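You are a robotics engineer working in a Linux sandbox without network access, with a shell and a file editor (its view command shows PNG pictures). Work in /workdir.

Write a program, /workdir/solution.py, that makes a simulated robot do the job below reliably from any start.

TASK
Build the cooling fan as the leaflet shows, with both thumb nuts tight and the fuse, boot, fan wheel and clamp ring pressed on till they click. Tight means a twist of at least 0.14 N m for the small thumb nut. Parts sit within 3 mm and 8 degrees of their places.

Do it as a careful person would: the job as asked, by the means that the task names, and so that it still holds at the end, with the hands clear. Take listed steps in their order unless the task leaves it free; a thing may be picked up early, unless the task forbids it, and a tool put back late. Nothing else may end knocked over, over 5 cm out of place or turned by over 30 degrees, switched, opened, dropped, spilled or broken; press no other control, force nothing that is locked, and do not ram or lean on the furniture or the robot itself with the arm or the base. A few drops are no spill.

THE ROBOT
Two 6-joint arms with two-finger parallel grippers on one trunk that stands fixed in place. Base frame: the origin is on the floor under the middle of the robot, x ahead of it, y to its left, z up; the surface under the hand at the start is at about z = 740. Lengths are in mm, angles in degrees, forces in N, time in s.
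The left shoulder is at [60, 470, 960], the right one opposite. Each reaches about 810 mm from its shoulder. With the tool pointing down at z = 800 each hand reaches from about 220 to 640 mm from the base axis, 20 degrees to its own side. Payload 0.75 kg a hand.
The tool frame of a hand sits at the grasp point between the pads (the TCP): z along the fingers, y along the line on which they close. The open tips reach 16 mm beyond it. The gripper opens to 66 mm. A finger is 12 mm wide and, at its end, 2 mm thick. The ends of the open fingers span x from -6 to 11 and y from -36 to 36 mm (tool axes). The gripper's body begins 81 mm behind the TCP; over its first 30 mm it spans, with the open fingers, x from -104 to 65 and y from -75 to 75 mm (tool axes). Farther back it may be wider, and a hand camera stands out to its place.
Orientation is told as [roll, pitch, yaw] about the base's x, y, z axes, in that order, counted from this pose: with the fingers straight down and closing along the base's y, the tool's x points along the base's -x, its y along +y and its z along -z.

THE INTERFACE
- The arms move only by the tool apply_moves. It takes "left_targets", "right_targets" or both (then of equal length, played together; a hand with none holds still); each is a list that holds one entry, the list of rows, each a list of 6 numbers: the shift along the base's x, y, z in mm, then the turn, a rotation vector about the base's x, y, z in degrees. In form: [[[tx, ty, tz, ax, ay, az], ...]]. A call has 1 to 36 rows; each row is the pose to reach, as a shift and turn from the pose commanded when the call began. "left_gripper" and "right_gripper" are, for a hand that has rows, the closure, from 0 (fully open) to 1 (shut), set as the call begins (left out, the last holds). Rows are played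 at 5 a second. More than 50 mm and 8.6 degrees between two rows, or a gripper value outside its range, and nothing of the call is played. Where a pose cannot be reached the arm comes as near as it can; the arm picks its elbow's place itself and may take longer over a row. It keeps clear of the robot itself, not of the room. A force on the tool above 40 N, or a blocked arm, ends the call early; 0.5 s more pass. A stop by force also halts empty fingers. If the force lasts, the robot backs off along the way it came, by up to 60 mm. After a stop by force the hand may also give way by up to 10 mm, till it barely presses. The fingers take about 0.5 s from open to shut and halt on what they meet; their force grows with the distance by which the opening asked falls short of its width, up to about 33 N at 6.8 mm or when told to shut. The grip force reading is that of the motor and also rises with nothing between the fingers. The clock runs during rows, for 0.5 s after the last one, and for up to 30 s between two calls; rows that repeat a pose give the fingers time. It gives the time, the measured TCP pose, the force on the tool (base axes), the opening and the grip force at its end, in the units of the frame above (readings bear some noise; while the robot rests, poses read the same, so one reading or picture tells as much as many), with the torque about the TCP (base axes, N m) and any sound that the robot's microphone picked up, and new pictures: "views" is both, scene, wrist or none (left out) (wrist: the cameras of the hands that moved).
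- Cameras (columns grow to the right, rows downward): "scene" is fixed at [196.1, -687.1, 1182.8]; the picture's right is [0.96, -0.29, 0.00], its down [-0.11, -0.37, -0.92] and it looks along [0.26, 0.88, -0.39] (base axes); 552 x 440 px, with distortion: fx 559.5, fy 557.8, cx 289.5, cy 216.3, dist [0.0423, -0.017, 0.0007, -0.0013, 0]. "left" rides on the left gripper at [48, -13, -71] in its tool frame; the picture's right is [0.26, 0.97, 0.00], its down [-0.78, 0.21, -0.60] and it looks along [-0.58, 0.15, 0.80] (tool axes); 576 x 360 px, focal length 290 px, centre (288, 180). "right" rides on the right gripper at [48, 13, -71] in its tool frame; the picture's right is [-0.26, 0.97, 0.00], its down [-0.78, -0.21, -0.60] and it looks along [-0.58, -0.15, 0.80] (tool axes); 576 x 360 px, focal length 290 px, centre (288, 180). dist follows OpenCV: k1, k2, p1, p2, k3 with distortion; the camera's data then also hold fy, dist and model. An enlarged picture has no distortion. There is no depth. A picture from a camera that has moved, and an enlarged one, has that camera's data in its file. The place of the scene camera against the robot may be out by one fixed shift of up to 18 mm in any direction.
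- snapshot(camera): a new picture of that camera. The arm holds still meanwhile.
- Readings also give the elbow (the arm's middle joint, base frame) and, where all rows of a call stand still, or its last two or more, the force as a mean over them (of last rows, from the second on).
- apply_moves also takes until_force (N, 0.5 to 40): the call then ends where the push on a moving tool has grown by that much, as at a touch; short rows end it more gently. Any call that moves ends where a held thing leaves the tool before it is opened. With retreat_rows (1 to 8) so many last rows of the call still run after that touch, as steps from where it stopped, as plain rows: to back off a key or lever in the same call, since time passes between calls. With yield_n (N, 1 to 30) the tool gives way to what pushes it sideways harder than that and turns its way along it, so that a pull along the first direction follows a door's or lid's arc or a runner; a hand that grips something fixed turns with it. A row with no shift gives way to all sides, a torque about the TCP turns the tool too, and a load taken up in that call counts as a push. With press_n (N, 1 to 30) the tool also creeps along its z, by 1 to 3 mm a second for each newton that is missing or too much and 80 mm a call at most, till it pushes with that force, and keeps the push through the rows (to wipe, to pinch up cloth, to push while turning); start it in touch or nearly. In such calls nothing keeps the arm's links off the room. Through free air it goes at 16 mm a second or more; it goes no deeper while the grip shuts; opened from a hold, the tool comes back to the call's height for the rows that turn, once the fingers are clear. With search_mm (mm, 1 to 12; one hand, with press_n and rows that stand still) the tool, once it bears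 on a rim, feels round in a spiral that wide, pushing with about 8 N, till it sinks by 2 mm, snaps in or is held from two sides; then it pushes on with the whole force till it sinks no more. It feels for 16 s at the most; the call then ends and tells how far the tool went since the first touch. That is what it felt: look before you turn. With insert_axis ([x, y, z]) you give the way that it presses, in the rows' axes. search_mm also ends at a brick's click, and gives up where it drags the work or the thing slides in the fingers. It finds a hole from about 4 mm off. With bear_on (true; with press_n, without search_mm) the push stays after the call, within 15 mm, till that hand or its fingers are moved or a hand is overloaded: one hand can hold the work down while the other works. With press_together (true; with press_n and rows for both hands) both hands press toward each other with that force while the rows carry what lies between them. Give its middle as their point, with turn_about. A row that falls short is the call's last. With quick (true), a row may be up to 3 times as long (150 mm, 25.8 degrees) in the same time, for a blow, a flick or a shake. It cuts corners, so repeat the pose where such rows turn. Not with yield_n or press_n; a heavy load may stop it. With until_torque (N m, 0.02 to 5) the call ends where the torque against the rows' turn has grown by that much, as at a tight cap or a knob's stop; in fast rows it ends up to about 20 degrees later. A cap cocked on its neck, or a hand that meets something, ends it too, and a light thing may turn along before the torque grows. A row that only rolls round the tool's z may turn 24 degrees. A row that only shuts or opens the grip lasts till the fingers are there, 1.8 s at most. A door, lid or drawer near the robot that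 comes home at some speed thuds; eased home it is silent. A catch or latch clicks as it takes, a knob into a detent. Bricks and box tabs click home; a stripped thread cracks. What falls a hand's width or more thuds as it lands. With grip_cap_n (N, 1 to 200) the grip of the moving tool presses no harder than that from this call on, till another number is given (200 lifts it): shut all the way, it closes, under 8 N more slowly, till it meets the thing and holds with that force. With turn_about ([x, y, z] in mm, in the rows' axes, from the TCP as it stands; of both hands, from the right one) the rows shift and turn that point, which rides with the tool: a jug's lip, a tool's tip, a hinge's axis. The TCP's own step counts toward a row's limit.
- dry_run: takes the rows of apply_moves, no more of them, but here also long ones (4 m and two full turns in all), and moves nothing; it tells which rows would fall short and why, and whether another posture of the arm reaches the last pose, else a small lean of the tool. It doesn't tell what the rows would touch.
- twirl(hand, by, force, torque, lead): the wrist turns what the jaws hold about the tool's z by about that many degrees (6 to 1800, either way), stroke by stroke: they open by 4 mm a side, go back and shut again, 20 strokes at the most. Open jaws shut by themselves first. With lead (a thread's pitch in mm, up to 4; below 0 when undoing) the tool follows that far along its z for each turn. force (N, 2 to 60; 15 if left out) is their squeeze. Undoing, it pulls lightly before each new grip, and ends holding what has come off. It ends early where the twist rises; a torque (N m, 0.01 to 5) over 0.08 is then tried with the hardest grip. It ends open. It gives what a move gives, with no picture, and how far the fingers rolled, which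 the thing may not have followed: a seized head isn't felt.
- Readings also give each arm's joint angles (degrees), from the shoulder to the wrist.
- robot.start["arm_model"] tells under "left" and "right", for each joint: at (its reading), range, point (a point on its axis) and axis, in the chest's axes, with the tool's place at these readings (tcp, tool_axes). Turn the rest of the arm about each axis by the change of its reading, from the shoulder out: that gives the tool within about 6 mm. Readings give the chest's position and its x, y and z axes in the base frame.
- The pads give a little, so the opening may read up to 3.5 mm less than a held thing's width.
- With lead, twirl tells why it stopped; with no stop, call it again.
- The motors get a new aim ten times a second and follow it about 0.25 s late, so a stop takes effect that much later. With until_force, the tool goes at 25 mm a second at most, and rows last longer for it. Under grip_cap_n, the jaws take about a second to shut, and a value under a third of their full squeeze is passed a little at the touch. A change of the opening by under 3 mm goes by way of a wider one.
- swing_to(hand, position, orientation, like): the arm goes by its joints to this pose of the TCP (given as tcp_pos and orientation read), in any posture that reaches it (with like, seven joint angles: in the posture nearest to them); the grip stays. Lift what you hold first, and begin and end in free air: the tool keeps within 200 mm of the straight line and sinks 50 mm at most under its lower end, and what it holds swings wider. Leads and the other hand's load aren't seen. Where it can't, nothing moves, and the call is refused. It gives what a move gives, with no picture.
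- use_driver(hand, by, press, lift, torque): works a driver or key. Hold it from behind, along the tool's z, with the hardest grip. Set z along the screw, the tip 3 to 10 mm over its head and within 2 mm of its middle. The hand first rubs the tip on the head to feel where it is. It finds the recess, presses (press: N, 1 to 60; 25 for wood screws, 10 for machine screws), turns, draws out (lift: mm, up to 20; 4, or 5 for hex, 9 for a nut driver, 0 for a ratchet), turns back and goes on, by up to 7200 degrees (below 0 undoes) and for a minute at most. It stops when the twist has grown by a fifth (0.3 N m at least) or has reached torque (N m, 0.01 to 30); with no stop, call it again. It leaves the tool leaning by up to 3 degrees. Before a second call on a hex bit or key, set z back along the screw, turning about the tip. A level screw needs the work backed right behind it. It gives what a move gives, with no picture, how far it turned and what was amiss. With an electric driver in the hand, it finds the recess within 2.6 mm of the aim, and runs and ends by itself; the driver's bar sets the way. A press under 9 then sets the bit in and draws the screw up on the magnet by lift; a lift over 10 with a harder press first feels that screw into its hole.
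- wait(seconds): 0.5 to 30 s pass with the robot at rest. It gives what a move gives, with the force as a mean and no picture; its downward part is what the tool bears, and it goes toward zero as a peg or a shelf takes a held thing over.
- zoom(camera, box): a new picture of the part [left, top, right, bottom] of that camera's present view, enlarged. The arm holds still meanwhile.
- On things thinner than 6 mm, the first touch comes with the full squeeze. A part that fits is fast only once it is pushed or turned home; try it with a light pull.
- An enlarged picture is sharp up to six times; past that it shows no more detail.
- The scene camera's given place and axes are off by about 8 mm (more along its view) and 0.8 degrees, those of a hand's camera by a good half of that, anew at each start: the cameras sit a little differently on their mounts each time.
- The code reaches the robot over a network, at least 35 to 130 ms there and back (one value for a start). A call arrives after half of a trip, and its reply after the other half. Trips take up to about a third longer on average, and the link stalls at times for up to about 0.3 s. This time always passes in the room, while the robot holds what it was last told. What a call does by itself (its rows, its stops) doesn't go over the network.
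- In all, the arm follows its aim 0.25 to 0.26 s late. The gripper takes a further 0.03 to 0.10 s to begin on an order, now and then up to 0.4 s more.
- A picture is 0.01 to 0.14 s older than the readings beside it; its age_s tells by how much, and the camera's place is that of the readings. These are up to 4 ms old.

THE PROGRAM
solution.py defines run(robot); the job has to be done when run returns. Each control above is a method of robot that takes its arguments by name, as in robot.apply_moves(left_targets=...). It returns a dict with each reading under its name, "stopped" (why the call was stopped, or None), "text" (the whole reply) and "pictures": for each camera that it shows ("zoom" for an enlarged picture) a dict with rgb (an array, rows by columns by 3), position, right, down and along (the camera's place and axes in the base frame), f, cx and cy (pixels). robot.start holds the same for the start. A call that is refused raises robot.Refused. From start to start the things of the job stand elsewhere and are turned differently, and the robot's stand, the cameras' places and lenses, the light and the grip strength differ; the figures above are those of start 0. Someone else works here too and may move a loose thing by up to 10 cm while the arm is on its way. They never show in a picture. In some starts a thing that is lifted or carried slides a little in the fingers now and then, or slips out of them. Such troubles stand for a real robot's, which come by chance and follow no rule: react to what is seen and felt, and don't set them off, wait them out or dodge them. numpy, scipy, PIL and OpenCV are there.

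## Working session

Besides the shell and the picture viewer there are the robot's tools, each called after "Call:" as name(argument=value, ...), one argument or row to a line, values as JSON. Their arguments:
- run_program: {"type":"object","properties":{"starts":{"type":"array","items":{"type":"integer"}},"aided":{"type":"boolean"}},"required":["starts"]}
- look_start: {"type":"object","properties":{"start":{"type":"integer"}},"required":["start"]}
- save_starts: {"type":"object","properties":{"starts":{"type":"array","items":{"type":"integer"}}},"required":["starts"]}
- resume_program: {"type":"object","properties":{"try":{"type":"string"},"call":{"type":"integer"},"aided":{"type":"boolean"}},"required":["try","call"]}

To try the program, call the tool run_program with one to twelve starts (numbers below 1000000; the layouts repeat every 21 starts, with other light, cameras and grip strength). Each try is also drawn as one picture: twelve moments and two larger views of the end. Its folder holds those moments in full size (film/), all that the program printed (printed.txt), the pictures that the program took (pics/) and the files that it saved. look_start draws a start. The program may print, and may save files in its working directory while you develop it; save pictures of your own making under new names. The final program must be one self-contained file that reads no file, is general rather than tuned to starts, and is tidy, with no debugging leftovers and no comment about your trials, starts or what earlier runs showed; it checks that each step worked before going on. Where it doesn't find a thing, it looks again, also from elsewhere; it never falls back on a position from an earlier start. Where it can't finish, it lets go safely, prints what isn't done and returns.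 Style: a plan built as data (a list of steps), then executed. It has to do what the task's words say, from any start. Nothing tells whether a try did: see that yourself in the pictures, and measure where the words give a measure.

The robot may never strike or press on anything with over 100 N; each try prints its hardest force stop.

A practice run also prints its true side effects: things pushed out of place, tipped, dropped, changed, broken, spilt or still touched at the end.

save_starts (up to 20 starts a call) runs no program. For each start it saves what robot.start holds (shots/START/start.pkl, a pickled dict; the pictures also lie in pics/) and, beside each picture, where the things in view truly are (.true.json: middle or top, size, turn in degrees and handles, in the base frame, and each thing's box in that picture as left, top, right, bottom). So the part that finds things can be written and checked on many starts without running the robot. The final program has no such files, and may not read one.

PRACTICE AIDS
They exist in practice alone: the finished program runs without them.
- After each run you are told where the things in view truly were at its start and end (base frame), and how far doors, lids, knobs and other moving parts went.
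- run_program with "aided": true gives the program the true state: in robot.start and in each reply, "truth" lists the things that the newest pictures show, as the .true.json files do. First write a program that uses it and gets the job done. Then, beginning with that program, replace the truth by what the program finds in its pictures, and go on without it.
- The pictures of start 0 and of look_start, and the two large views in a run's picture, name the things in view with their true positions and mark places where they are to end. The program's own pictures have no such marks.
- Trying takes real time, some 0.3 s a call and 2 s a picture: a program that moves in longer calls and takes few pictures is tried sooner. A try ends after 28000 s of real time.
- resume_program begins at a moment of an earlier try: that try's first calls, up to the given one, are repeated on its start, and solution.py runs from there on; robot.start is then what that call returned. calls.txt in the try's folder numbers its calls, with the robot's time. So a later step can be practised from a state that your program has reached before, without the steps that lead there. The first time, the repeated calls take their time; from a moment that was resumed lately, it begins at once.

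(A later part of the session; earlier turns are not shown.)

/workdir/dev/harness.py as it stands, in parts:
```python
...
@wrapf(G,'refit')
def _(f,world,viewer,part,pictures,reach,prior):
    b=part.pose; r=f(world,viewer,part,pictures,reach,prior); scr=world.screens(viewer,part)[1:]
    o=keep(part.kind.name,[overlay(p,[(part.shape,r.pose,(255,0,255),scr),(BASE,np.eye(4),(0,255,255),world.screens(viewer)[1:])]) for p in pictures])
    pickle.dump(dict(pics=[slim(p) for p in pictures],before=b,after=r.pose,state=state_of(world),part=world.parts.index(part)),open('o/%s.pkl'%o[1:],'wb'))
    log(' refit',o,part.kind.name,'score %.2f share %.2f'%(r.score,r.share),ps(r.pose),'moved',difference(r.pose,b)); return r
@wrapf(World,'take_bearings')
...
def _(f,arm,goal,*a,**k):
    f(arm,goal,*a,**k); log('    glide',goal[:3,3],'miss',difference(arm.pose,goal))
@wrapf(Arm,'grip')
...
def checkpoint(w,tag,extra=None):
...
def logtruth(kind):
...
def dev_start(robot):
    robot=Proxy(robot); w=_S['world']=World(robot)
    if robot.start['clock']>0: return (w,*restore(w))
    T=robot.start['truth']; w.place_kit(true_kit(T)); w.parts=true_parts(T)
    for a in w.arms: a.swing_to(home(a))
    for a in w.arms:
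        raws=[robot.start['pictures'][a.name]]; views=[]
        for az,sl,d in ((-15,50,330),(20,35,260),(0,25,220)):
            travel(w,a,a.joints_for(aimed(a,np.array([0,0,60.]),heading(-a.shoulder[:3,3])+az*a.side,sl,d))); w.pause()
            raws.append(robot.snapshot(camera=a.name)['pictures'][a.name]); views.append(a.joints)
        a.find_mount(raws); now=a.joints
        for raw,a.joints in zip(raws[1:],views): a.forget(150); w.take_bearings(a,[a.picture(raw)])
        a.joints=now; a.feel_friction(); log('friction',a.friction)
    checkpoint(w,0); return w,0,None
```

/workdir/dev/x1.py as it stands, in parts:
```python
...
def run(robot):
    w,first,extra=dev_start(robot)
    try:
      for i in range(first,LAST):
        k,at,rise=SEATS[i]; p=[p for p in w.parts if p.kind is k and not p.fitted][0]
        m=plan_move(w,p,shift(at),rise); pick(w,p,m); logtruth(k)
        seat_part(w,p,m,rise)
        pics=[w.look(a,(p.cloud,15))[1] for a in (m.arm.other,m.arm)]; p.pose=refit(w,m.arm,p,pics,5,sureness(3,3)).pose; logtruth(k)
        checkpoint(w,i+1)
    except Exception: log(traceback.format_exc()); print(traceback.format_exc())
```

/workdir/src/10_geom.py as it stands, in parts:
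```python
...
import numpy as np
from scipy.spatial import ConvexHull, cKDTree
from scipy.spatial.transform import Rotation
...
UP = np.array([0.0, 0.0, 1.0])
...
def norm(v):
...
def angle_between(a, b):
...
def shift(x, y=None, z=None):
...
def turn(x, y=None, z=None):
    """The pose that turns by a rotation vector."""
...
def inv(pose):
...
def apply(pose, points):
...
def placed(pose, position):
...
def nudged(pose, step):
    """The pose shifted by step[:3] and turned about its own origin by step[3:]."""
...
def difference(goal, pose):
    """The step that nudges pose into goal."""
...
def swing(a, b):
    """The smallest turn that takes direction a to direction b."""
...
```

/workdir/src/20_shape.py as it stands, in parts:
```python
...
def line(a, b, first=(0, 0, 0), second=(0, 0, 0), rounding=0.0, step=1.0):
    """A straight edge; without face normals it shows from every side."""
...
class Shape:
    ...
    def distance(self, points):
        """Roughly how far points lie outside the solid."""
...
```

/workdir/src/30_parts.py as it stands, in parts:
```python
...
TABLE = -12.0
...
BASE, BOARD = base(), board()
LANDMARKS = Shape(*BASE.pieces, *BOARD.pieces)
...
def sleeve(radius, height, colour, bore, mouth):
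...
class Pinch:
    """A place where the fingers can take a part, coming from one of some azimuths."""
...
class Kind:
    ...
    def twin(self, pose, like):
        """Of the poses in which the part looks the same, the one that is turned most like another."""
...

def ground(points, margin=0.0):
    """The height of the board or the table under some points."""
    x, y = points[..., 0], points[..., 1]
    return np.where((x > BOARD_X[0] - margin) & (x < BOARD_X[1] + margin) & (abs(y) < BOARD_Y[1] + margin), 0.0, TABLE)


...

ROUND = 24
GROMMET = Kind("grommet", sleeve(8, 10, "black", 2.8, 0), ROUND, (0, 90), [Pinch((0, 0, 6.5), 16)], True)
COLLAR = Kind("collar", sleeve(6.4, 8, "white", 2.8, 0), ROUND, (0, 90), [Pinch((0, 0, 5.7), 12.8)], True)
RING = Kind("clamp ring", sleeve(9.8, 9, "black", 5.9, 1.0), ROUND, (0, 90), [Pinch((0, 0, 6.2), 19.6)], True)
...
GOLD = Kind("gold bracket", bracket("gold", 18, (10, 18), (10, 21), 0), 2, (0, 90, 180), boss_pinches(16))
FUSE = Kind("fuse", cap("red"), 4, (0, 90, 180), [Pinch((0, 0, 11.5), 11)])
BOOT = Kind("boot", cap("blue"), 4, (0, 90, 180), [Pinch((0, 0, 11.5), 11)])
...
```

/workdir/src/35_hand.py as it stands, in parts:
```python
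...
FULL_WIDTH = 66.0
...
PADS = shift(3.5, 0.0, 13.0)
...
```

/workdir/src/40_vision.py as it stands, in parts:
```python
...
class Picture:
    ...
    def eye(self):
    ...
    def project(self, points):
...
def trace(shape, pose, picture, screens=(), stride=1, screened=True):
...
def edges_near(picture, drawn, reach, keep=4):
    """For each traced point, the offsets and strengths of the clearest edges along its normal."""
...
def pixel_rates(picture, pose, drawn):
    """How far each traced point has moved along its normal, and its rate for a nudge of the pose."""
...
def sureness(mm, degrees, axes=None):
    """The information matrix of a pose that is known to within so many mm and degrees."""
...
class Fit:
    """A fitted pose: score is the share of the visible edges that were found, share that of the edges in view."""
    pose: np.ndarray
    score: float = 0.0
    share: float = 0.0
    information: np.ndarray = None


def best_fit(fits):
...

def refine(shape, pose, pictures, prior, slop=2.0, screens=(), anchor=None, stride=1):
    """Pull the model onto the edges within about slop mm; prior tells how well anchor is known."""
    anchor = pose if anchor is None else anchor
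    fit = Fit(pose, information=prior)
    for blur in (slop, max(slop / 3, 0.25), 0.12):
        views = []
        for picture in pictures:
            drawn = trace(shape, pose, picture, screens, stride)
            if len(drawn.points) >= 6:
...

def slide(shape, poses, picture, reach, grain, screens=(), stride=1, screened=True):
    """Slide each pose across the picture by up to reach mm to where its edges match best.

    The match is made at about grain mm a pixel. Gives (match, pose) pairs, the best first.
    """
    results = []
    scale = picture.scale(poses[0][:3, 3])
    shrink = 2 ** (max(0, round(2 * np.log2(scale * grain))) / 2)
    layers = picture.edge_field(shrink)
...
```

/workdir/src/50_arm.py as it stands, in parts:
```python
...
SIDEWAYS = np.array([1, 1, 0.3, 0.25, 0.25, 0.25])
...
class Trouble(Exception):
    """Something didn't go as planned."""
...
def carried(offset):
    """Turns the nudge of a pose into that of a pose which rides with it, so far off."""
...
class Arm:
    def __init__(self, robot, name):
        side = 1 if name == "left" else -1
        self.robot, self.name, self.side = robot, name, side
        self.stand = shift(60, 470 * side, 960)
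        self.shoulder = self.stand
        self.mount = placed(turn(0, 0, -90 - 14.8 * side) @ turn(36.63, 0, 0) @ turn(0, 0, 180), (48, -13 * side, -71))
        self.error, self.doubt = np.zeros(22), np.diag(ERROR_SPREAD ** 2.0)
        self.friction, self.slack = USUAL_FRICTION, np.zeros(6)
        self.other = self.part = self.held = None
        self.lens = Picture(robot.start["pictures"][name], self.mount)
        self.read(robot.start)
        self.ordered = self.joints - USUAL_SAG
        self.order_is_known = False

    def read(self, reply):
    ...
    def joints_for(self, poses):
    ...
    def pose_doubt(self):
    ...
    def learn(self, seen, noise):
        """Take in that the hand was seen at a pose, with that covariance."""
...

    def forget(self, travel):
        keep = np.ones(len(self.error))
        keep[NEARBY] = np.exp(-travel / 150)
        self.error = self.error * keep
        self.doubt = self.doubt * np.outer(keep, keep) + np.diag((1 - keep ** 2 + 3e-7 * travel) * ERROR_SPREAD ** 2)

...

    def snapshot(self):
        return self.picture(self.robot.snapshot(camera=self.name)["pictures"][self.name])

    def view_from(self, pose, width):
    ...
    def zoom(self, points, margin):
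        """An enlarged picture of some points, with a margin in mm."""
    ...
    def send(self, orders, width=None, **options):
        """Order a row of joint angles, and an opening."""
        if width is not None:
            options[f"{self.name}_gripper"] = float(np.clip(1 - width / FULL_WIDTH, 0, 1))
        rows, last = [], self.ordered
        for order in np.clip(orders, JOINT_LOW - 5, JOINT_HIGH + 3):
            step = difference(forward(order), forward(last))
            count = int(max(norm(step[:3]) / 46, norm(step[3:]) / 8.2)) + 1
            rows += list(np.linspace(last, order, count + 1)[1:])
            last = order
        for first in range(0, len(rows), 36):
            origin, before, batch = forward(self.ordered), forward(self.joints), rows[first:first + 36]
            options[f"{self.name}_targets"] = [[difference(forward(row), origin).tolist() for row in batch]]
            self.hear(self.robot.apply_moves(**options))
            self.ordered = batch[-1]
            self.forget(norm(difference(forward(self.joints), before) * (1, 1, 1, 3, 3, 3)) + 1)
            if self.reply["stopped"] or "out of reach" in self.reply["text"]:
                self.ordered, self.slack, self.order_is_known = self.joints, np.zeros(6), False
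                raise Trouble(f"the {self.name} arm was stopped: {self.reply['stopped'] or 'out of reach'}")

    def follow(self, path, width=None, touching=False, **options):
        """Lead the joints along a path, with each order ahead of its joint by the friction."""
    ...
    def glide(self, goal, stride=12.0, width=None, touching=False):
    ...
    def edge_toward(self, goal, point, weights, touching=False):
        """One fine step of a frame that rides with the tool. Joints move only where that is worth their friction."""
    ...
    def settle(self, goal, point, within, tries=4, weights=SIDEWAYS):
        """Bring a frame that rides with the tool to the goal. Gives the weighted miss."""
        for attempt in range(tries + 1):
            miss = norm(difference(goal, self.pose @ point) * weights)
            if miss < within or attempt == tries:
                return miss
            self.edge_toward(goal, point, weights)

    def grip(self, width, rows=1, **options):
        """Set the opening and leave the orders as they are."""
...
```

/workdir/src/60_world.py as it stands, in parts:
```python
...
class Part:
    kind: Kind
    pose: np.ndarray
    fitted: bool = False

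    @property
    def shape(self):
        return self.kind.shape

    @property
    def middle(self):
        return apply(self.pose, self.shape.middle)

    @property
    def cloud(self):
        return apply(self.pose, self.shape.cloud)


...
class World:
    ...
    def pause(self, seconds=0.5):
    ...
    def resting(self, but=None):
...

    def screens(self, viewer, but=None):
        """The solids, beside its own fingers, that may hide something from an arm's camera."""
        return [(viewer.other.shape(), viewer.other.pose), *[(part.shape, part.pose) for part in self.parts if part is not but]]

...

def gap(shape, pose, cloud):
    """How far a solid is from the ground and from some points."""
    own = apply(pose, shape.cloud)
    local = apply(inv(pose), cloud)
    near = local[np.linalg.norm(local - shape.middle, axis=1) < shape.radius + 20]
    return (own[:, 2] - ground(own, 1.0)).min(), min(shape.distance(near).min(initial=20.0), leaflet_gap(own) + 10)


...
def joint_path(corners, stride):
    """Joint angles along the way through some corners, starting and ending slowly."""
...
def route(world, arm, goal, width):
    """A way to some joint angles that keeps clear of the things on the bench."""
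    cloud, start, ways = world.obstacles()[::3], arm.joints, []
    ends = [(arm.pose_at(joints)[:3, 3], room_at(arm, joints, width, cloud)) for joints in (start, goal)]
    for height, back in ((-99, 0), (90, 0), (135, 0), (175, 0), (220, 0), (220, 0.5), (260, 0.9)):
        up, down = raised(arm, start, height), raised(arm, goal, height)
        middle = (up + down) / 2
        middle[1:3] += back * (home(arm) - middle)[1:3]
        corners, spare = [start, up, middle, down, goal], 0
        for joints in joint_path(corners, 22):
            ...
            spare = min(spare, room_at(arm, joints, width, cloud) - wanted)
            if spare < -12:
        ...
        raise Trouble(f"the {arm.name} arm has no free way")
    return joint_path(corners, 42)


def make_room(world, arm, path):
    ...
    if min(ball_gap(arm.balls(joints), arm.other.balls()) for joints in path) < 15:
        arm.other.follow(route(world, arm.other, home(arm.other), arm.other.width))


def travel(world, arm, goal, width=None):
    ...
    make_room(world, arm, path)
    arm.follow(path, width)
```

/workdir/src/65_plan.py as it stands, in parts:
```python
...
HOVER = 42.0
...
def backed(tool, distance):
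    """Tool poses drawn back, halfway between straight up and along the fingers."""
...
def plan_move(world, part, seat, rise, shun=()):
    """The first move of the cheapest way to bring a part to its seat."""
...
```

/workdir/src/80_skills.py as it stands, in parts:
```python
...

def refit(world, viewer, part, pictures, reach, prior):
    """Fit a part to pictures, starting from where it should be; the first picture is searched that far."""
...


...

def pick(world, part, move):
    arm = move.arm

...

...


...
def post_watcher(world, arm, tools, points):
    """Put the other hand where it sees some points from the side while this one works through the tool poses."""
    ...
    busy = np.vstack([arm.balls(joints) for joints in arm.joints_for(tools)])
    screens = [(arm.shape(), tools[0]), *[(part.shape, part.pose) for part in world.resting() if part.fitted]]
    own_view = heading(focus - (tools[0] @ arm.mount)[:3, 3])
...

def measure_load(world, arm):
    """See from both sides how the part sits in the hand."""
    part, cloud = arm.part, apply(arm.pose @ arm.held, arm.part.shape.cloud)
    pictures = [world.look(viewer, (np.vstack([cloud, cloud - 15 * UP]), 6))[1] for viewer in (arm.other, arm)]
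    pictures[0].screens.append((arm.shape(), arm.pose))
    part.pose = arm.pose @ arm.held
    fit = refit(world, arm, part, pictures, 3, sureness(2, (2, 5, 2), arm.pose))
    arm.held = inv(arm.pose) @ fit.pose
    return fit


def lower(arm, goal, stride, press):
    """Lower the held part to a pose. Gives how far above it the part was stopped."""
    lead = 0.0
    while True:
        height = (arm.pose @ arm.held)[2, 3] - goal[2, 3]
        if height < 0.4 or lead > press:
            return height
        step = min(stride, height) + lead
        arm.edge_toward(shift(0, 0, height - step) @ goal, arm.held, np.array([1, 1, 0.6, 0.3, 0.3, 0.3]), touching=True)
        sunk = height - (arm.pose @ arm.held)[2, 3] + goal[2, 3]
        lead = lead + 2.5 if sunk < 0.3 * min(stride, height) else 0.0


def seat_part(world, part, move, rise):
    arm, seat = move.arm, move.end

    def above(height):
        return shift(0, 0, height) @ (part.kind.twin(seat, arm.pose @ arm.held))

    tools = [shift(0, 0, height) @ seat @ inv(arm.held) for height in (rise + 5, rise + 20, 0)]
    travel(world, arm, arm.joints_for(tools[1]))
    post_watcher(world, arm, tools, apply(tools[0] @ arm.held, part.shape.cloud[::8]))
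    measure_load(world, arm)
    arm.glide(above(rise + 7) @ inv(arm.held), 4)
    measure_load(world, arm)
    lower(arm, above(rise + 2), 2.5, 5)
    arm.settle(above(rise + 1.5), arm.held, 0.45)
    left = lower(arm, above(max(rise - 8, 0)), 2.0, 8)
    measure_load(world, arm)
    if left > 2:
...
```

View /tmp/a.png

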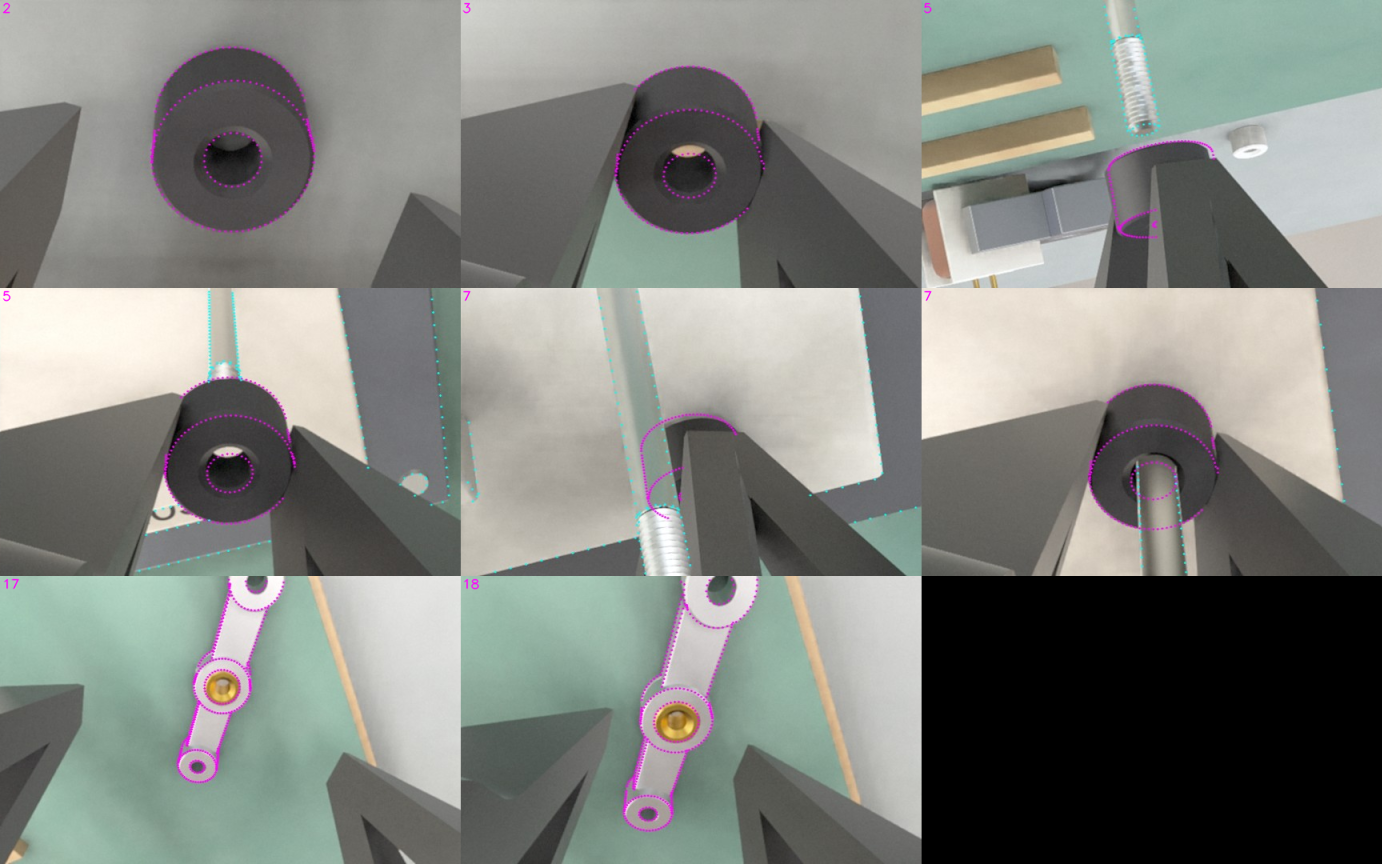

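```bash
cd /workdir; python - <<'EOF'
p='src/40_vision.py'; s=open(p).read()
a=s.index('def refine('); b=s.index('def slide(')
s=s[:a]+'''def loosened(information, mm, degrees):
    return np.linalg.inv(np.linalg.inv(information) + np.linalg.inv(sureness(mm, degrees)))


def fused(first, second):
    information = first.information + second.information
    step = np.linalg.solve(information, second.information @ difference(second.pose, first.pose))
    return replace(first, pose=nudged(first.pose, step), information=information)


def refine(shape, pose, pictures, prior, slop=2.0, screens=(), anchor=None, stride=1, size_doubt=1e-4):
    """Pull the model onto the edges within about slop mm; prior tells how well anchor is known.

    In each picture the thing may seem larger or smaller than it is, by about the share size_doubt.
    """
    anchor = pose if anchor is None else anchor
    fit, grown = Fit(pose, information=prior), np.zeros(len(pictures))
    for blur in (slop, max(slop / 3, 0.25), 0.12):
        views = []
        for picture, which in zip(pictures, np.eye(len(pictures))):
            drawn = trace(shape, pose, picture, screens, stride)
            if len(drawn.points) >= 6:
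                scale = picture.scale(apply(pose, drawn.points.mean(0)))
                outward = drawn.pixels - picture.project(apply(pose, shape.middle))
                drawn.pixels = drawn.pixels + outward * (grown @ which)
                views.append((picture, drawn, scale, np.outer((outward * drawn.normals).sum(1), which),
                              *edges_near(picture, drawn, int(np.clip(2 * blur * scale, 4, 48)))))
        if not views:
            return Fit(pose, information=prior)
        for ease in (0.8, 0.6, 0.45, 0.33, 0.25):
            information = block_diag(prior, np.eye(len(grown)) / size_doubt ** 2)
            pull = np.r_[prior @ difference(anchor, pose), -grown / size_doubt ** 2]
            found = total = 1e-9
            for picture, drawn, scale, growth, where, strength in views:
                moved, rates = pixel_rates(picture, pose, drawn)
                rates, noise = np.c_[rates, growth], np.hypot(0.6, 0.1 * scale)
                misses = where - (moved + growth @ grown)[:, None]
                odds = strength ** 2 * np.exp(-0.5 * misses ** 2 / (noise ** 2 + (blur * ease * scale) ** 2))
                worth = np.minimum(drawn.spans / 6, 1) * np.where(drawn.contour, 1, 0.5)
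                weights = worth * odds.sum(1) / (odds.sum(1) + 0.15) / noise ** 2
                information += (rates.T * weights) @ rates
                pull += (rates.T * weights) @ ((odds * misses).sum(1) / (odds.sum(1) + 1e-9))
                found += worth @ (strength * np.exp(-0.5 * (misses / np.hypot(1.0, 0.25 * scale)) ** 2)).max(1)
                total += worth.sum()
            step = np.linalg.solve(information, pull)
            pose, grown = nudged(pose, step[:6]), grown + step[6:]
        fit = Fit(pose, found / max(total, 2.0), max(view[1].share for view in views),
                  np.linalg.inv(np.linalg.inv(information)[:6, :6]), grown[np.argmax(abs(grown))])
    return fit


'''+s[b:]
s=s.replace('''    information: np.ndarray = None
''','''    information: np.ndarray = None
    grown: float = 0.0
''')
open(p,'w').write(s)
p='src/10_geom.py'; s=open(p).read(); s=s.replace('from scipy.spatial import','from scipy.linalg import block_diag\nfrom scipy.spatial import'); open(p,'w').write(s)
p='src/30_parts.py'; s=open(p).read(); s=s.replace('sleeve(8, 10, "black", 2.8, 0)','sleeve(8, 10, "black", 2.8, 1.0)').replace('sleeve(6.4, 8, "white", 2.8, 0)','sleeve(6.4, 8, "white", 2.8, 1.0)')
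s=s.replace('''def ground(points''','''    def grounded(self, pose):
        """What the bench under a loose part tells of its pose."""
        cloud = apply(pose, self.shape.cloud)
        ups = [(turn(0, tilt, 0) @ twin)[2, :3] for tilt in self.tilts for twin in self.twins]
        up = min((pose[:3, :3] @ up for up in ups), key=lambda up: -up[2])
        floor = ground(cloud)
        level = np.ptp(floor) == 0 and LANDMARKS.distance(np.c_[cloud[:, :2], floor + 4]).min() > 0
        if level and angle_between(up, UP) < 6 and (self.spins != ROUND or abs(pose[2, 2]) > 0.9):
            middle = shift(apply(pose, self.shape.middle))
            pose = middle @ swing(up, UP) @ inv(middle) @ pose
            return Fit(shift(0, 0, floor[0] - apply(pose, self.shape.cloud)[:, 2].min()) @ pose,
                       information=sureness((99, 99, 0.8), (0.1, 0.1, 99)))
        height = min(cloud[:, 2].min() - TABLE, LANDMARKS.distance(cloud).min())
        return Fit(shift(0, 0, -height) @ pose, information=sureness((99, 99, 0.8 if level else 1.5), 99))


def ground(points''').replace('''@ pose


    def grounded''','''@ pose

    def grounded''')
s=s.replace('[Pinch((0, 0, 11.5), 11)]','CAP_PINCHES').replace('ROUND = 24\n','ROUND = 24\nCAP_PINCHES = [Pinch((0, 0, 11.5), 11), Pinch((0, 0, 11.5), 14.8, (45,), 2.0), Pinch((0, 0, 11.5), 14.5, (33, 57), 4.0)]\n')
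open(p,'w').write(s)

p='src/60_world.py'; s=open(p).read()
s=s.replace('''    fitted: bool = False
''','''    information: np.ndarray = field(default_factory=lambda: sureness(4, 6))
    fitted: bool = False
''')
a=s.index('    def screens('); b=s.index('def gap(')
s=s[:a]+'''    def solids(self, but=None):
        return [(part.shape, part.pose) for part in self.parts if part is not but]

    def look(self, *requests):
        """Take pictures, each asked for as (arm, points, margin), and see from the kit in them where the hands are.

        Without points the picture is a wide one. An arm that has come some way takes a wide one in any case.
        """
        self.pause()
        taken = []
        for arm, points, margin in requests:
            wide = [arm.snapshot()] if points is None or arm.way > 40 else []
            taken.append((arm, wide + ([] if points is None else [arm.zoom(points, margin)])))
        for arm, pictures in taken:
            self.take_bearings(arm, pictures)
        for arm, pictures in taken:
            pictures[-1].screens.append((arm.other.shape(), arm.other.pose))
            if arm.part:
                arm.part.pose = arm.pose @ arm.held
        return [pictures[-1] for _, pictures in taken]

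    def take_bearings(self, arm, pictures):
        before, pose = arm.pose, np.eye(4)
        screens = [(arm.other.shape(), arm.other.pose), *self.solids()]
        to_kit, to_hand = carried(-before[:3, 3]), carried(before[:3, 3])
        doubt = to_kit @ (arm.pose_doubt() + np.linalg.inv(sureness(0.2, 0.05))) @ to_kit.T
        spread = float(np.sqrt(np.trace(doubt[:3, :3])))
        if trace(LANDMARKS, pose, pictures[0], screens).spans.sum() < 350:
            return None
        if spread > 4:
            pose = slide(LANDMARKS, [pose], pictures[0], 2 * spread, 2.5, screens)[0][1]
            pose = refine(LANDMARKS, pose, pictures[:1], np.linalg.inv(4 * doubt), 5, screens, np.eye(4)).pose
        slop = np.clip(spread, 2, 4) if pictures[0].focal < 1.1 * arm.lens.focal else 0.8
        fit = refine(LANDMARKS, pose, pictures, np.linalg.inv(doubt), slop, screens, np.eye(4))
        if fit.score < 0.35:
            return None
        arm.learn(inv(fit.pose) @ before, to_hand @ np.linalg.inv(fit.information) @ to_hand.T + np.linalg.inv(sureness(0.1, 0.06)))
        for picture in pictures:
            picture.camera, picture.screens = inv(fit.pose) @ picture.camera, [(shape, inv(fit.pose) @ at) for shape, at in picture.screens]
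        return fit


'''+s[b:]
s=s.replace("return joint_path(corners, 42)","return joint_path(corners, 52 if arm.part else 80)").replace("arm.follow(path, width)","arm.follow(path, width, quick=True)").replace("arm.other.width))","arm.other.width), quick=True)")
open(p,'w').write(s)

p='src/50_arm.py'; s=open(p).read()
s=s.replace('''    def forget(self, travel):
''','''    def forget(self, travel):
        self.way += travel
''').replace('''        self.other = self.part''','''        self.way = 0.0
        self.other = self.part''').replace('''    def snapshot(self):
''','''    def snapshot(self):
        self.way = 0.0
''').replace("norm(step[3:]) / 8.2)) + 1",'norm(step[3:]) / 8.2) / (3 if options.get("quick") else 1)) + 1')
s=s.replace("self.edge_toward(goal, point, weights)\n","self.edge_toward(goal, point, weights, touching=True)\n")
open(p,'w').write(s)

p='src/80_skills.py'; s=open(p).read()
a=s.index('def refit('); b=s.index('# ----',s.index('def pick('))
s=s[:a]+'''def refit(world, part, pictures, reach, prior):
    """Fit a part to pictures, starting from what is known of it; the first picture is searched that far."""
    screens = [(LANDMARKS, np.eye(4)), *world.solids(part)]

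    def fitted(pose, slop):
        return refine(part.shape, pose, pictures, prior.information, slop, screens, prior.pose, size_doubt=0.015)

    slid = slide(part.shape, [prior.pose], pictures[0], reach, 0.7, screens)
    return best_fit([fitted(prior.pose, 1.0), *[fitted(pose, slop) for _, pose in slid for slop in (1.0, 2.5)]])


def inspect(world, arm, part, reach):
    pictures = world.look((arm, part.cloud, reach))
    known = Fit(part.pose, information=loosened(part.information, 1.5, 2))
    fit = refit(world, part, pictures, reach, fused(known, part.kind.grounded(part.pose)))
    if fit.score < 0.3:
        raise Trouble(f"the {part.kind.name} isn't where it was")
    part.pose, part.information = fit.pose, fit.information


def reach_down(arm, tool):
    """Bring the open fingers around a part, ending early where they touch the bench."""
    arm.glide(backed(tool, 3.5), 5)
    free = arm.force[2]
    for _ in range(4):
        if arm.settle(tool @ PADS, PADS, 0.9, 1, np.array([1, 1, 0.8, 0.25, 0.25, 0.2])) < 0.9:
            break
        if arm.force[2] > min(free, 5) + 7:
            tool = shift(0, 0, (arm.pose @ PADS - tool @ PADS)[2, 3] + 0.5) @ tool
            arm.edge_toward(tool @ PADS, PADS, np.array([1, 1, 1, 0.25, 0.25, 0.2]), touching=True)
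            break


def pick(world, part, move):
    arm = move.arm

    def tool():
        return part.kind.twin(part.pose, move.start) @ move.hold.pose

    travel(world, arm, arm.joints_for(backed(tool(), HOVER)), FULL_WIDTH)
    inspect(world, arm, part, 14)
    arm.glide(backed(tool(), 18), width=move.opening)
    inspect(world, arm, part, 5)
    reach_down(arm, tool())
    arm.grip(0, 2)
    if abs(arm.width - move.hold.pinch.width + 1.5) > 3:
        raise Trouble(f"the fingers missed the {part.kind.name}")
    arm.part, arm.held = part, inv(arm.pose) @ part.kind.twin(part.pose, move.start)
    arm.held = shift(0, -apply(arm.held, move.hold.pinch.point)[1], 0) @ arm.held
    arm.glide(shift(0, 0, 32) @ arm.pose, 10)
    pictures = world.look((arm, apply(arm.pose @ arm.held, part.shape.cloud), 6))
    fit = refit(world, part, pictures, 4, Fit(part.pose, information=sureness((1, 0.5, 0.8), (2, 5, 2), arm.pose)))
    arm.held = inv(arm.pose) @ fit.pose


'''+s[b:]
s=s.replace('''    screens = [(arm.shape(), tools[0]), *[(part.shape, part.pose) for part in world.resting() if part.fitted]]''','''    screens = [(arm.shape(), tools[0]), (BASE, np.eye(4)), *[(part.shape, part.pose) for part in world.parts if part.fitted]]''')
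a=s.index('def measure_load(')
s=s[:a]+'''def measure_load(world, arm):
    """See from both sides how the part sits in the hand."""
    cloud = apply(arm.pose @ arm.held, arm.part.shape.cloud)
    pictures = world.look(*[(viewer, np.vstack([cloud, cloud - 15 * UP]), 6) for viewer in (arm, arm.other)])
    fit = refit(world, arm.part, pictures, 3, Fit(arm.part.pose, information=sureness(1.2, (1, 3, 1), arm.pose)))
    arm.held = inv(arm.pose) @ fit.pose
    return fit


def lower(arm, goal, stride, force):
    """Lower the held part to a pose, in steps that keep it in line. Gives how far above it the part was stopped."""
    lead, stuck = np.zeros(3), 0
    while True:
        miss = (goal - arm.pose @ arm.held)[:3, 3]
        if -miss[2] < 0.5 or stuck > 6 or (stuck and arm.force[2] > force):
            return -miss[2]
        step = min(stride, -miss[2])
        arm.edge_toward(shift(lead - (miss[2] + step) * UP) @ goal, arm.held, np.array([1, 1, 0.6, 0.3, 0.3, 0.3]), touching=True)
        stuck = stuck + 1 if (goal - arm.pose @ arm.held)[2, 3] - miss[2] < 0.3 * step else 0
        lead = (lead + np.r_[np.clip(miss[:2], -1, 1), -2.0]) * bool(stuck)


def seat_part(world, part, move, rise):
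    arm, seat = move.arm, move.end

    def above(height):
        return shift(0, 0, height) @ (part.kind.twin(seat, arm.pose @ arm.held))

    def miss():
        return difference(arm.pose @ arm.held, above(0))

    tools = [shift(0, 0, height) @ seat @ inv(arm.held) for height in (rise + 5, rise + 18, 0)]
    travel(world, arm, arm.joints_for(tools[1]))
    post_watcher(world, arm, tools, apply(tools[0] @ arm.held, part.shape.cloud[::8]))
    measure_load(world, arm)
    lower(arm, above(rise + 6), 5, 99)
    measure_load(world, arm)
    lower(arm, above(rise + 2.5), 2.5, 8)
    for _ in range(4):
        if norm(miss()[:2]) < 0.6 or miss()[2] < rise - 1:
            break
        arm.edge_toward(above(miss()[2] - 0.5), arm.held, SIDEWAYS)
    left = lower(arm, above(max(rise - 7, 0)), 2.5, 14)
    if left > 2:
        measure_load(world, arm)
        raise Trouble(f"the {part.kind.name} didn't go on")
    while miss()[2] > 10 and arm.force[2] < 14:
        arm.glide(above(max(miss()[2] - 20, 4)) @ inv(arm.held), 5, touching=True)
    left = lower(arm, above(0), 5.0, 12)
    release(world, arm)
    part.fitted = True


def put_down(world, part, move):
    arm = move.arm
    travel(world, arm, arm.joints_for(shift(0, 0, 25) @ move.end @ inv(arm.held)))
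    arm.glide(shift(0, 0, 3) @ move.end @ inv(arm.held), 6)
    lower(arm, shift(0, 0, -3) @ move.end, 2, min(arm.force[2], 5) + 3)
    release(world, arm)
    part.pose, part.information = placed(move.end, np.r_[part.pose[:2, 3], move.end[2, 3]]), sureness(2, 3)
    inspect(world, arm, part, 14)


def release(world, arm):
    arm.part.pose, arm.part = arm.pose @ arm.held, None
    arm.follow([arm.joints], touching=True)
    arm.grip(arm.width + 7)
    arm.glide(backed(arm.pose, HOVER), 12)

'''
open(p,'w').write(s)

p='dev/harness.py'; s=open(p).read()
s=s.replace('''def _(f,world,viewer,part,pictures,reach,prior):
    b=part.pose; r=f(world,viewer,part,pictures,reach,prior); scr=world.screens(viewer,part)[1:]''','''def _(f,world,part,pictures,reach,prior):
    b=part.pose; r=f(world,part,pictures,reach,prior); scr=[(LANDMARKS,np.eye(4))]+world.solids(part)''').replace("world.screens(viewer)[1:]","world.solids()").replace("'score %.2f share %.2f'%(r.score,r.share)","'sc %.2f sh %.2f gr %.1f'%(r.score,r.share,100*r.grown)")
s=s.replace("((-15,50,330),(20,35,260),(0,25,220))","((-15,36,370),(20,30,320),(0,22,260))").replace("'miss',difference(arm.pose,goal))","'miss',difference(arm.pose,goal),'F',arm.force)")
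open(p,'w').write(s)
p='dev/x1.py'; s=open(p).read()
s=s.replace("LAST=3","LAST=7").replace('''        m=plan_move(w,p,shift(at),rise); pick(w,p,m); logtruth(k)
''','''        while True:
            m=plan_move(w,p,shift(at),rise); pick(w,p,m); logtruth(k)
            if m.is_last: break
            put_down(w,p,m); logtruth(k); checkpoint(w,i)
''').replace('''pics=[w.look(a,(p.cloud,15))[1] for a in (m.arm.other,m.arm)]; p.pose=refit(w,m.arm,p,pics,5,sureness(3,3)).pose''','''pics=w.look(*[(a,p.cloud,15) for a in (m.arm.other,m.arm)]); p.pose=refit(w,p,pics,5,Fit(p.pose,information=sureness(2,2))).pose''')
open(p,'w').write(s)
EOF
./build.sh dev/truth.py dev/harness.py dev/x1.py
```

```text
1633 solution.py
```

Call:
run_program(
  starts=[0,8],
  aided=true,
)

```text
start 0: the program ran to its end; ended at 70 s after 54 calls; force stops 0; side effects: fan grommet is still touched; picture: runs/014_start0/film.png
truly, at the start (base frame, mm): rubber grommet middle [341.0, 375.0, 745.0], turned -12.0 degrees; rubber grommet middle [273.0, 372.0, 745.0], turned -56.0 degrees; silver bearing bracket middle [404.0, 267.0, 758.0], turned -134.0 degrees; motor stator middle [570.0, 418.0, 765.0], turned -119.0 degrees; motor rotor middle [619.0, 202.0, 793.0], turned 175.0 degrees; nylon collar middle [487.0, 434.0, 744.0], turned 128.0 degrees; gold bearing bracket middle [406.0, 97.0, 762.0], turned 75.0 degrees; small thumb nut middle [326.0, -149.0, 749.0], turned -47.0 degrees; small thumb nut middle [587.0, -55.0, 761.0], turned -121.0 degrees; red thermal fuse middle [404.0, -228.0, 748.0], turned -15.0 degrees; blue terminal boot middle [613.0, 32.0, 760.0], turned 100.0 degrees; fan wheel middle [511.0, -193.0, 761.0], turned -176.0 degrees;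 clamp ring middle [300.0, -5.0, 744.0], turned 11.0 degrees; fan bracket middle [512.0, 110.0, 794.0], turned -90.0 degrees; fan job board middle [505.0, 110.0, 752.0], turned -90.0 degrees; fan leaflet middle [753.0, 138.0, 873.0], turned -90.0 degrees
truly, at the end (base frame, mm): rubber grommet middle [340.0, 430.0, 1034.0], turned -3.0 degrees; rubber grommet middle [273.0, 372.0, 745.0], turned -56.0 degrees; silver bearing bracket middle [404.0, 267.0, 758.0], turned -134.0 degrees; motor stator middle [570.0, 418.0, 765.0], turned -119.0 degrees; motor rotor middle [619.0, 202.0, 793.0], turned 175.0 degrees; nylon collar middle [487.0, 434.0, 744.0], turned 128.0 degrees; gold bearing bracket middle [406.0, 97.0, 762.0], turned 75.0 degrees; small thumb nut middle [326.0, -149.0, 749.0], turned -47.0 degrees; small thumb nut middle [587.0, -55.0, 761.0], turned -121.0 degrees; red thermal fuse middle [404.0, -228.0, 748.0], turned -15.0 degrees; blue terminal boot middle [613.0, 32.0, 760.0], turned 100.0 degrees; fan wheel middle [511.0, -193.0, 761.0], turned -176.0 degrees; clamp ring middle [300.0, -5.0, 744.0], turned 11.0 degrees; fan bracket middle [512.0, 110.0, 794.0], turned -90.0 degrees; fan job board middle [505.0, 110.0, 752.0], turned -90.0 degrees; fan leaflet middle [753.0, 138.0, 873.0], turned -90.0 degrees
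Traceback (most recent call last):
  File "solution.py", line 1630, in run
    seat_part(w,p,m,rise)
    ~~~~~~~~~^^^^^^^^^^^^
  File "solution.py", line 1482, in seat_part
    lower(arm, above(rise + 6), 5, 99)
    ~~~~~^^^^^^^^^^^^^^^^^^^^^^^^^^^^^
  File "solution.py", line 1464, in lower
    arm.edge_toward(shift(lead - (miss[2] + step) * UP) @ goal, arm.held, np.array([1, 1, 0.6, 0.3, 0.3, 0.3]), touching=True)
    ~~~~~~~~~~~~~~~^^^^^^^^^^^^^^^^^^^^^^^^^^^^^^^^^^^^^^^^^^^^^^^^^^^^^^^^^^^^^^^^^^^^^^^^^^^^^^^^^^^^^^^^^^^^^^^^^^^^^^^^^^^
  File "solution.py", line 1557, in <lambda>
    g=lambda *a,**k: w(f,*a,**k)
                     ~^^^^^^^^^^
  File "solution.py", line 1575, in _
    b=difference(arm.pose@point,goal); f(arm,goal,point,weights,touching); log('    edge z %.1f'%(arm.pose@point)[2,3],b[:3],'->',difference(arm.pose@point,goal),'F',arm.force,'w',arm.width)
                                       ~^^^^^^^^^^^^^^^^^^^^^^^^^^^^^^^^^
  File "solution.py", line 969, in edge_toward
    self.follow([self.joints + min(steps[1:], key=lambda entry: entry[0])[1]], touching=touching)
    ~~~~~~~~~~~^^^^^^^^^^^^^^^^^^^^^^^^^^^^^^^^^^^^^^^^^^^^^^^^^^^^^^^^^^^^^^^^^^^^^^^^^^^^^^^^^^
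  File "solution.py", line 948, in follow
    self.send(orders, width, **options)
    ~~~~~~~~~^^^^^^^^^^^^^^^^^^^^^^^^^^
  File "solution.py", line 932, in send
    self.hear(self.robot.apply_moves(**options))
              ~~~~~~~~~~~~~~~~~~~~~~^^^^^^^^^^^
  File "solution.py", line 1539, in g
    _S['n']+=1; r=f(**kw); _S['clock']=r.get('clock',_S['clock'])
                  ~^^^^^^
Refused: row 7 steps farther than a row can; nothing moved

start 8: the program ran to its end; ended at 195 s after 185 calls; force stops 0; side effects: none; picture: runs/014_start8/film.png
truly, at the start (base frame, mm): rubber grommet middle [407.0, -23.0, 757.0], turned -171.0 degrees; rubber grommet middle [619.0, 18.0, 757.0], turned -3.0 degrees; silver bearing bracket middle [371.0, 253.0, 758.0], turned -92.0 degrees; motor stator middle [489.0, 211.0, 770.0], turned -122.0 degrees; motor rotor middle [327.0, 123.0, 781.0], turned 159.0 degrees; nylon collar middle [308.0, 72.0, 744.0], turned 127.0 degrees; gold bearing bracket middle [324.0, 6.0, 750.0], turned -163.0 degrees; small thumb nut middle [396.0, 14.0, 761.0], turned -88.0 degrees; small thumb nut middle [337.0, -208.0, 749.0], turned 99.0 degrees; red thermal fuse middle [351.0, -124.0, 748.0], turned -12.0 degrees; blue terminal boot middle [430.0, -310.0, 748.0], turned -54.0 degrees; fan wheel middle [609.0, -244.0, 772.0], turned -84.0 degrees; clamp ring middle [398.0, -235.0, 756.0], turned -24.0 degrees; fan bracket middle [512.0, 10.0, 794.0], turned -90.0 degrees; fan job board middle [505.0, 10.0, 752.0], turned -90.0 degrees
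truly, at the end (base frame, mm): rubber grommet middle [501.0, 41.0, 775.0], turned -157.0 degrees; rubber grommet middle [500.0, -23.0, 775.0], turned 16.0 degrees; silver bearing bracket middle [388.0, 241.0, 761.0], turned -94.0 degrees; motor stator middle [490.0, 211.0, 770.0], turned -122.0 degrees; motor rotor middle [327.0, 123.0, 781.0], turned 159.0 degrees; nylon collar middle [308.0, 72.0, 744.0], turned 127.0 degrees; gold bearing bracket middle [324.0, 6.0, 750.0], turned -163.0 degrees; small thumb nut middle [396.0, 14.0, 761.0], turned -88.0 degrees; small thumb nut middle [337.0, -208.0, 749.0], turned 99.0 degrees; red thermal fuse middle [351.0, -124.0, 748.0], turned -12.0 degrees; blue terminal boot middle [430.0, -310.0, 748.0], turned -54.0 degrees; fan wheel middle [609.0, -244.0, 772.0], turned -84.0 degrees; clamp ring middle [398.0, -235.0, 756.0], turned -24.0 degrees; fan bracket middle [512.0, 10.0, 794.0], turned -90.0 degrees; fan job board middle [505.0, 10.0, 752.0], turned -90.0 degrees; fan leaflet middle [756.0, 48.0, 873.0], turned -89.0 degrees
Traceback (most recent call last):
  File "solution.py", line 1630, in run
    seat_part(w,p,m,rise)
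    ~~~~~~~~~^^^^^^^^^^^^
  File "solution.py", line 1479, in seat_part
    travel(world, arm, arm.joints_for(tools[1]))
    ~~~~~~^^^^^^^^^^^^^^^^^^^^^^^^^^^^^^^^^^^^^^
  File "solution.py", line 1557, in <lambda>
    g=lambda *a,**k: w(f,*a,**k)
                     ~^^^^^^^^^^
  File "solution.py", line 1584, in _
    f(world,arm,goal,*a,**k); log('  travel',arm.name,goal.round(),'miss',difference(arm.pose,arm.pose_at(goal)))
    ~^^^^^^^^^^^^^^^^^^^^^^^
  File "solution.py", line 1175, in travel
    arm.follow(path, width, quick=True)
    ~~~~~~~~~~^^^^^^^^^^^^^^^^^^^^^^^^^
  File "solution.py", line 948, in follow
    self.send(orders, width, **options)
    ~~~~~~~~~^^^^^^^^^^^^^^^^^^^^^^^^^^
  File "solution.py", line 937, in send
    raise Trouble(f"the {self.name} arm was stopped: {self.reply['stopped'] or 'out of reach'}")
<run_path>.Trouble: the left arm was stopped: stopped in row 12 (left hand): the held thing left the tool; the commanded pose is now the measured one
```

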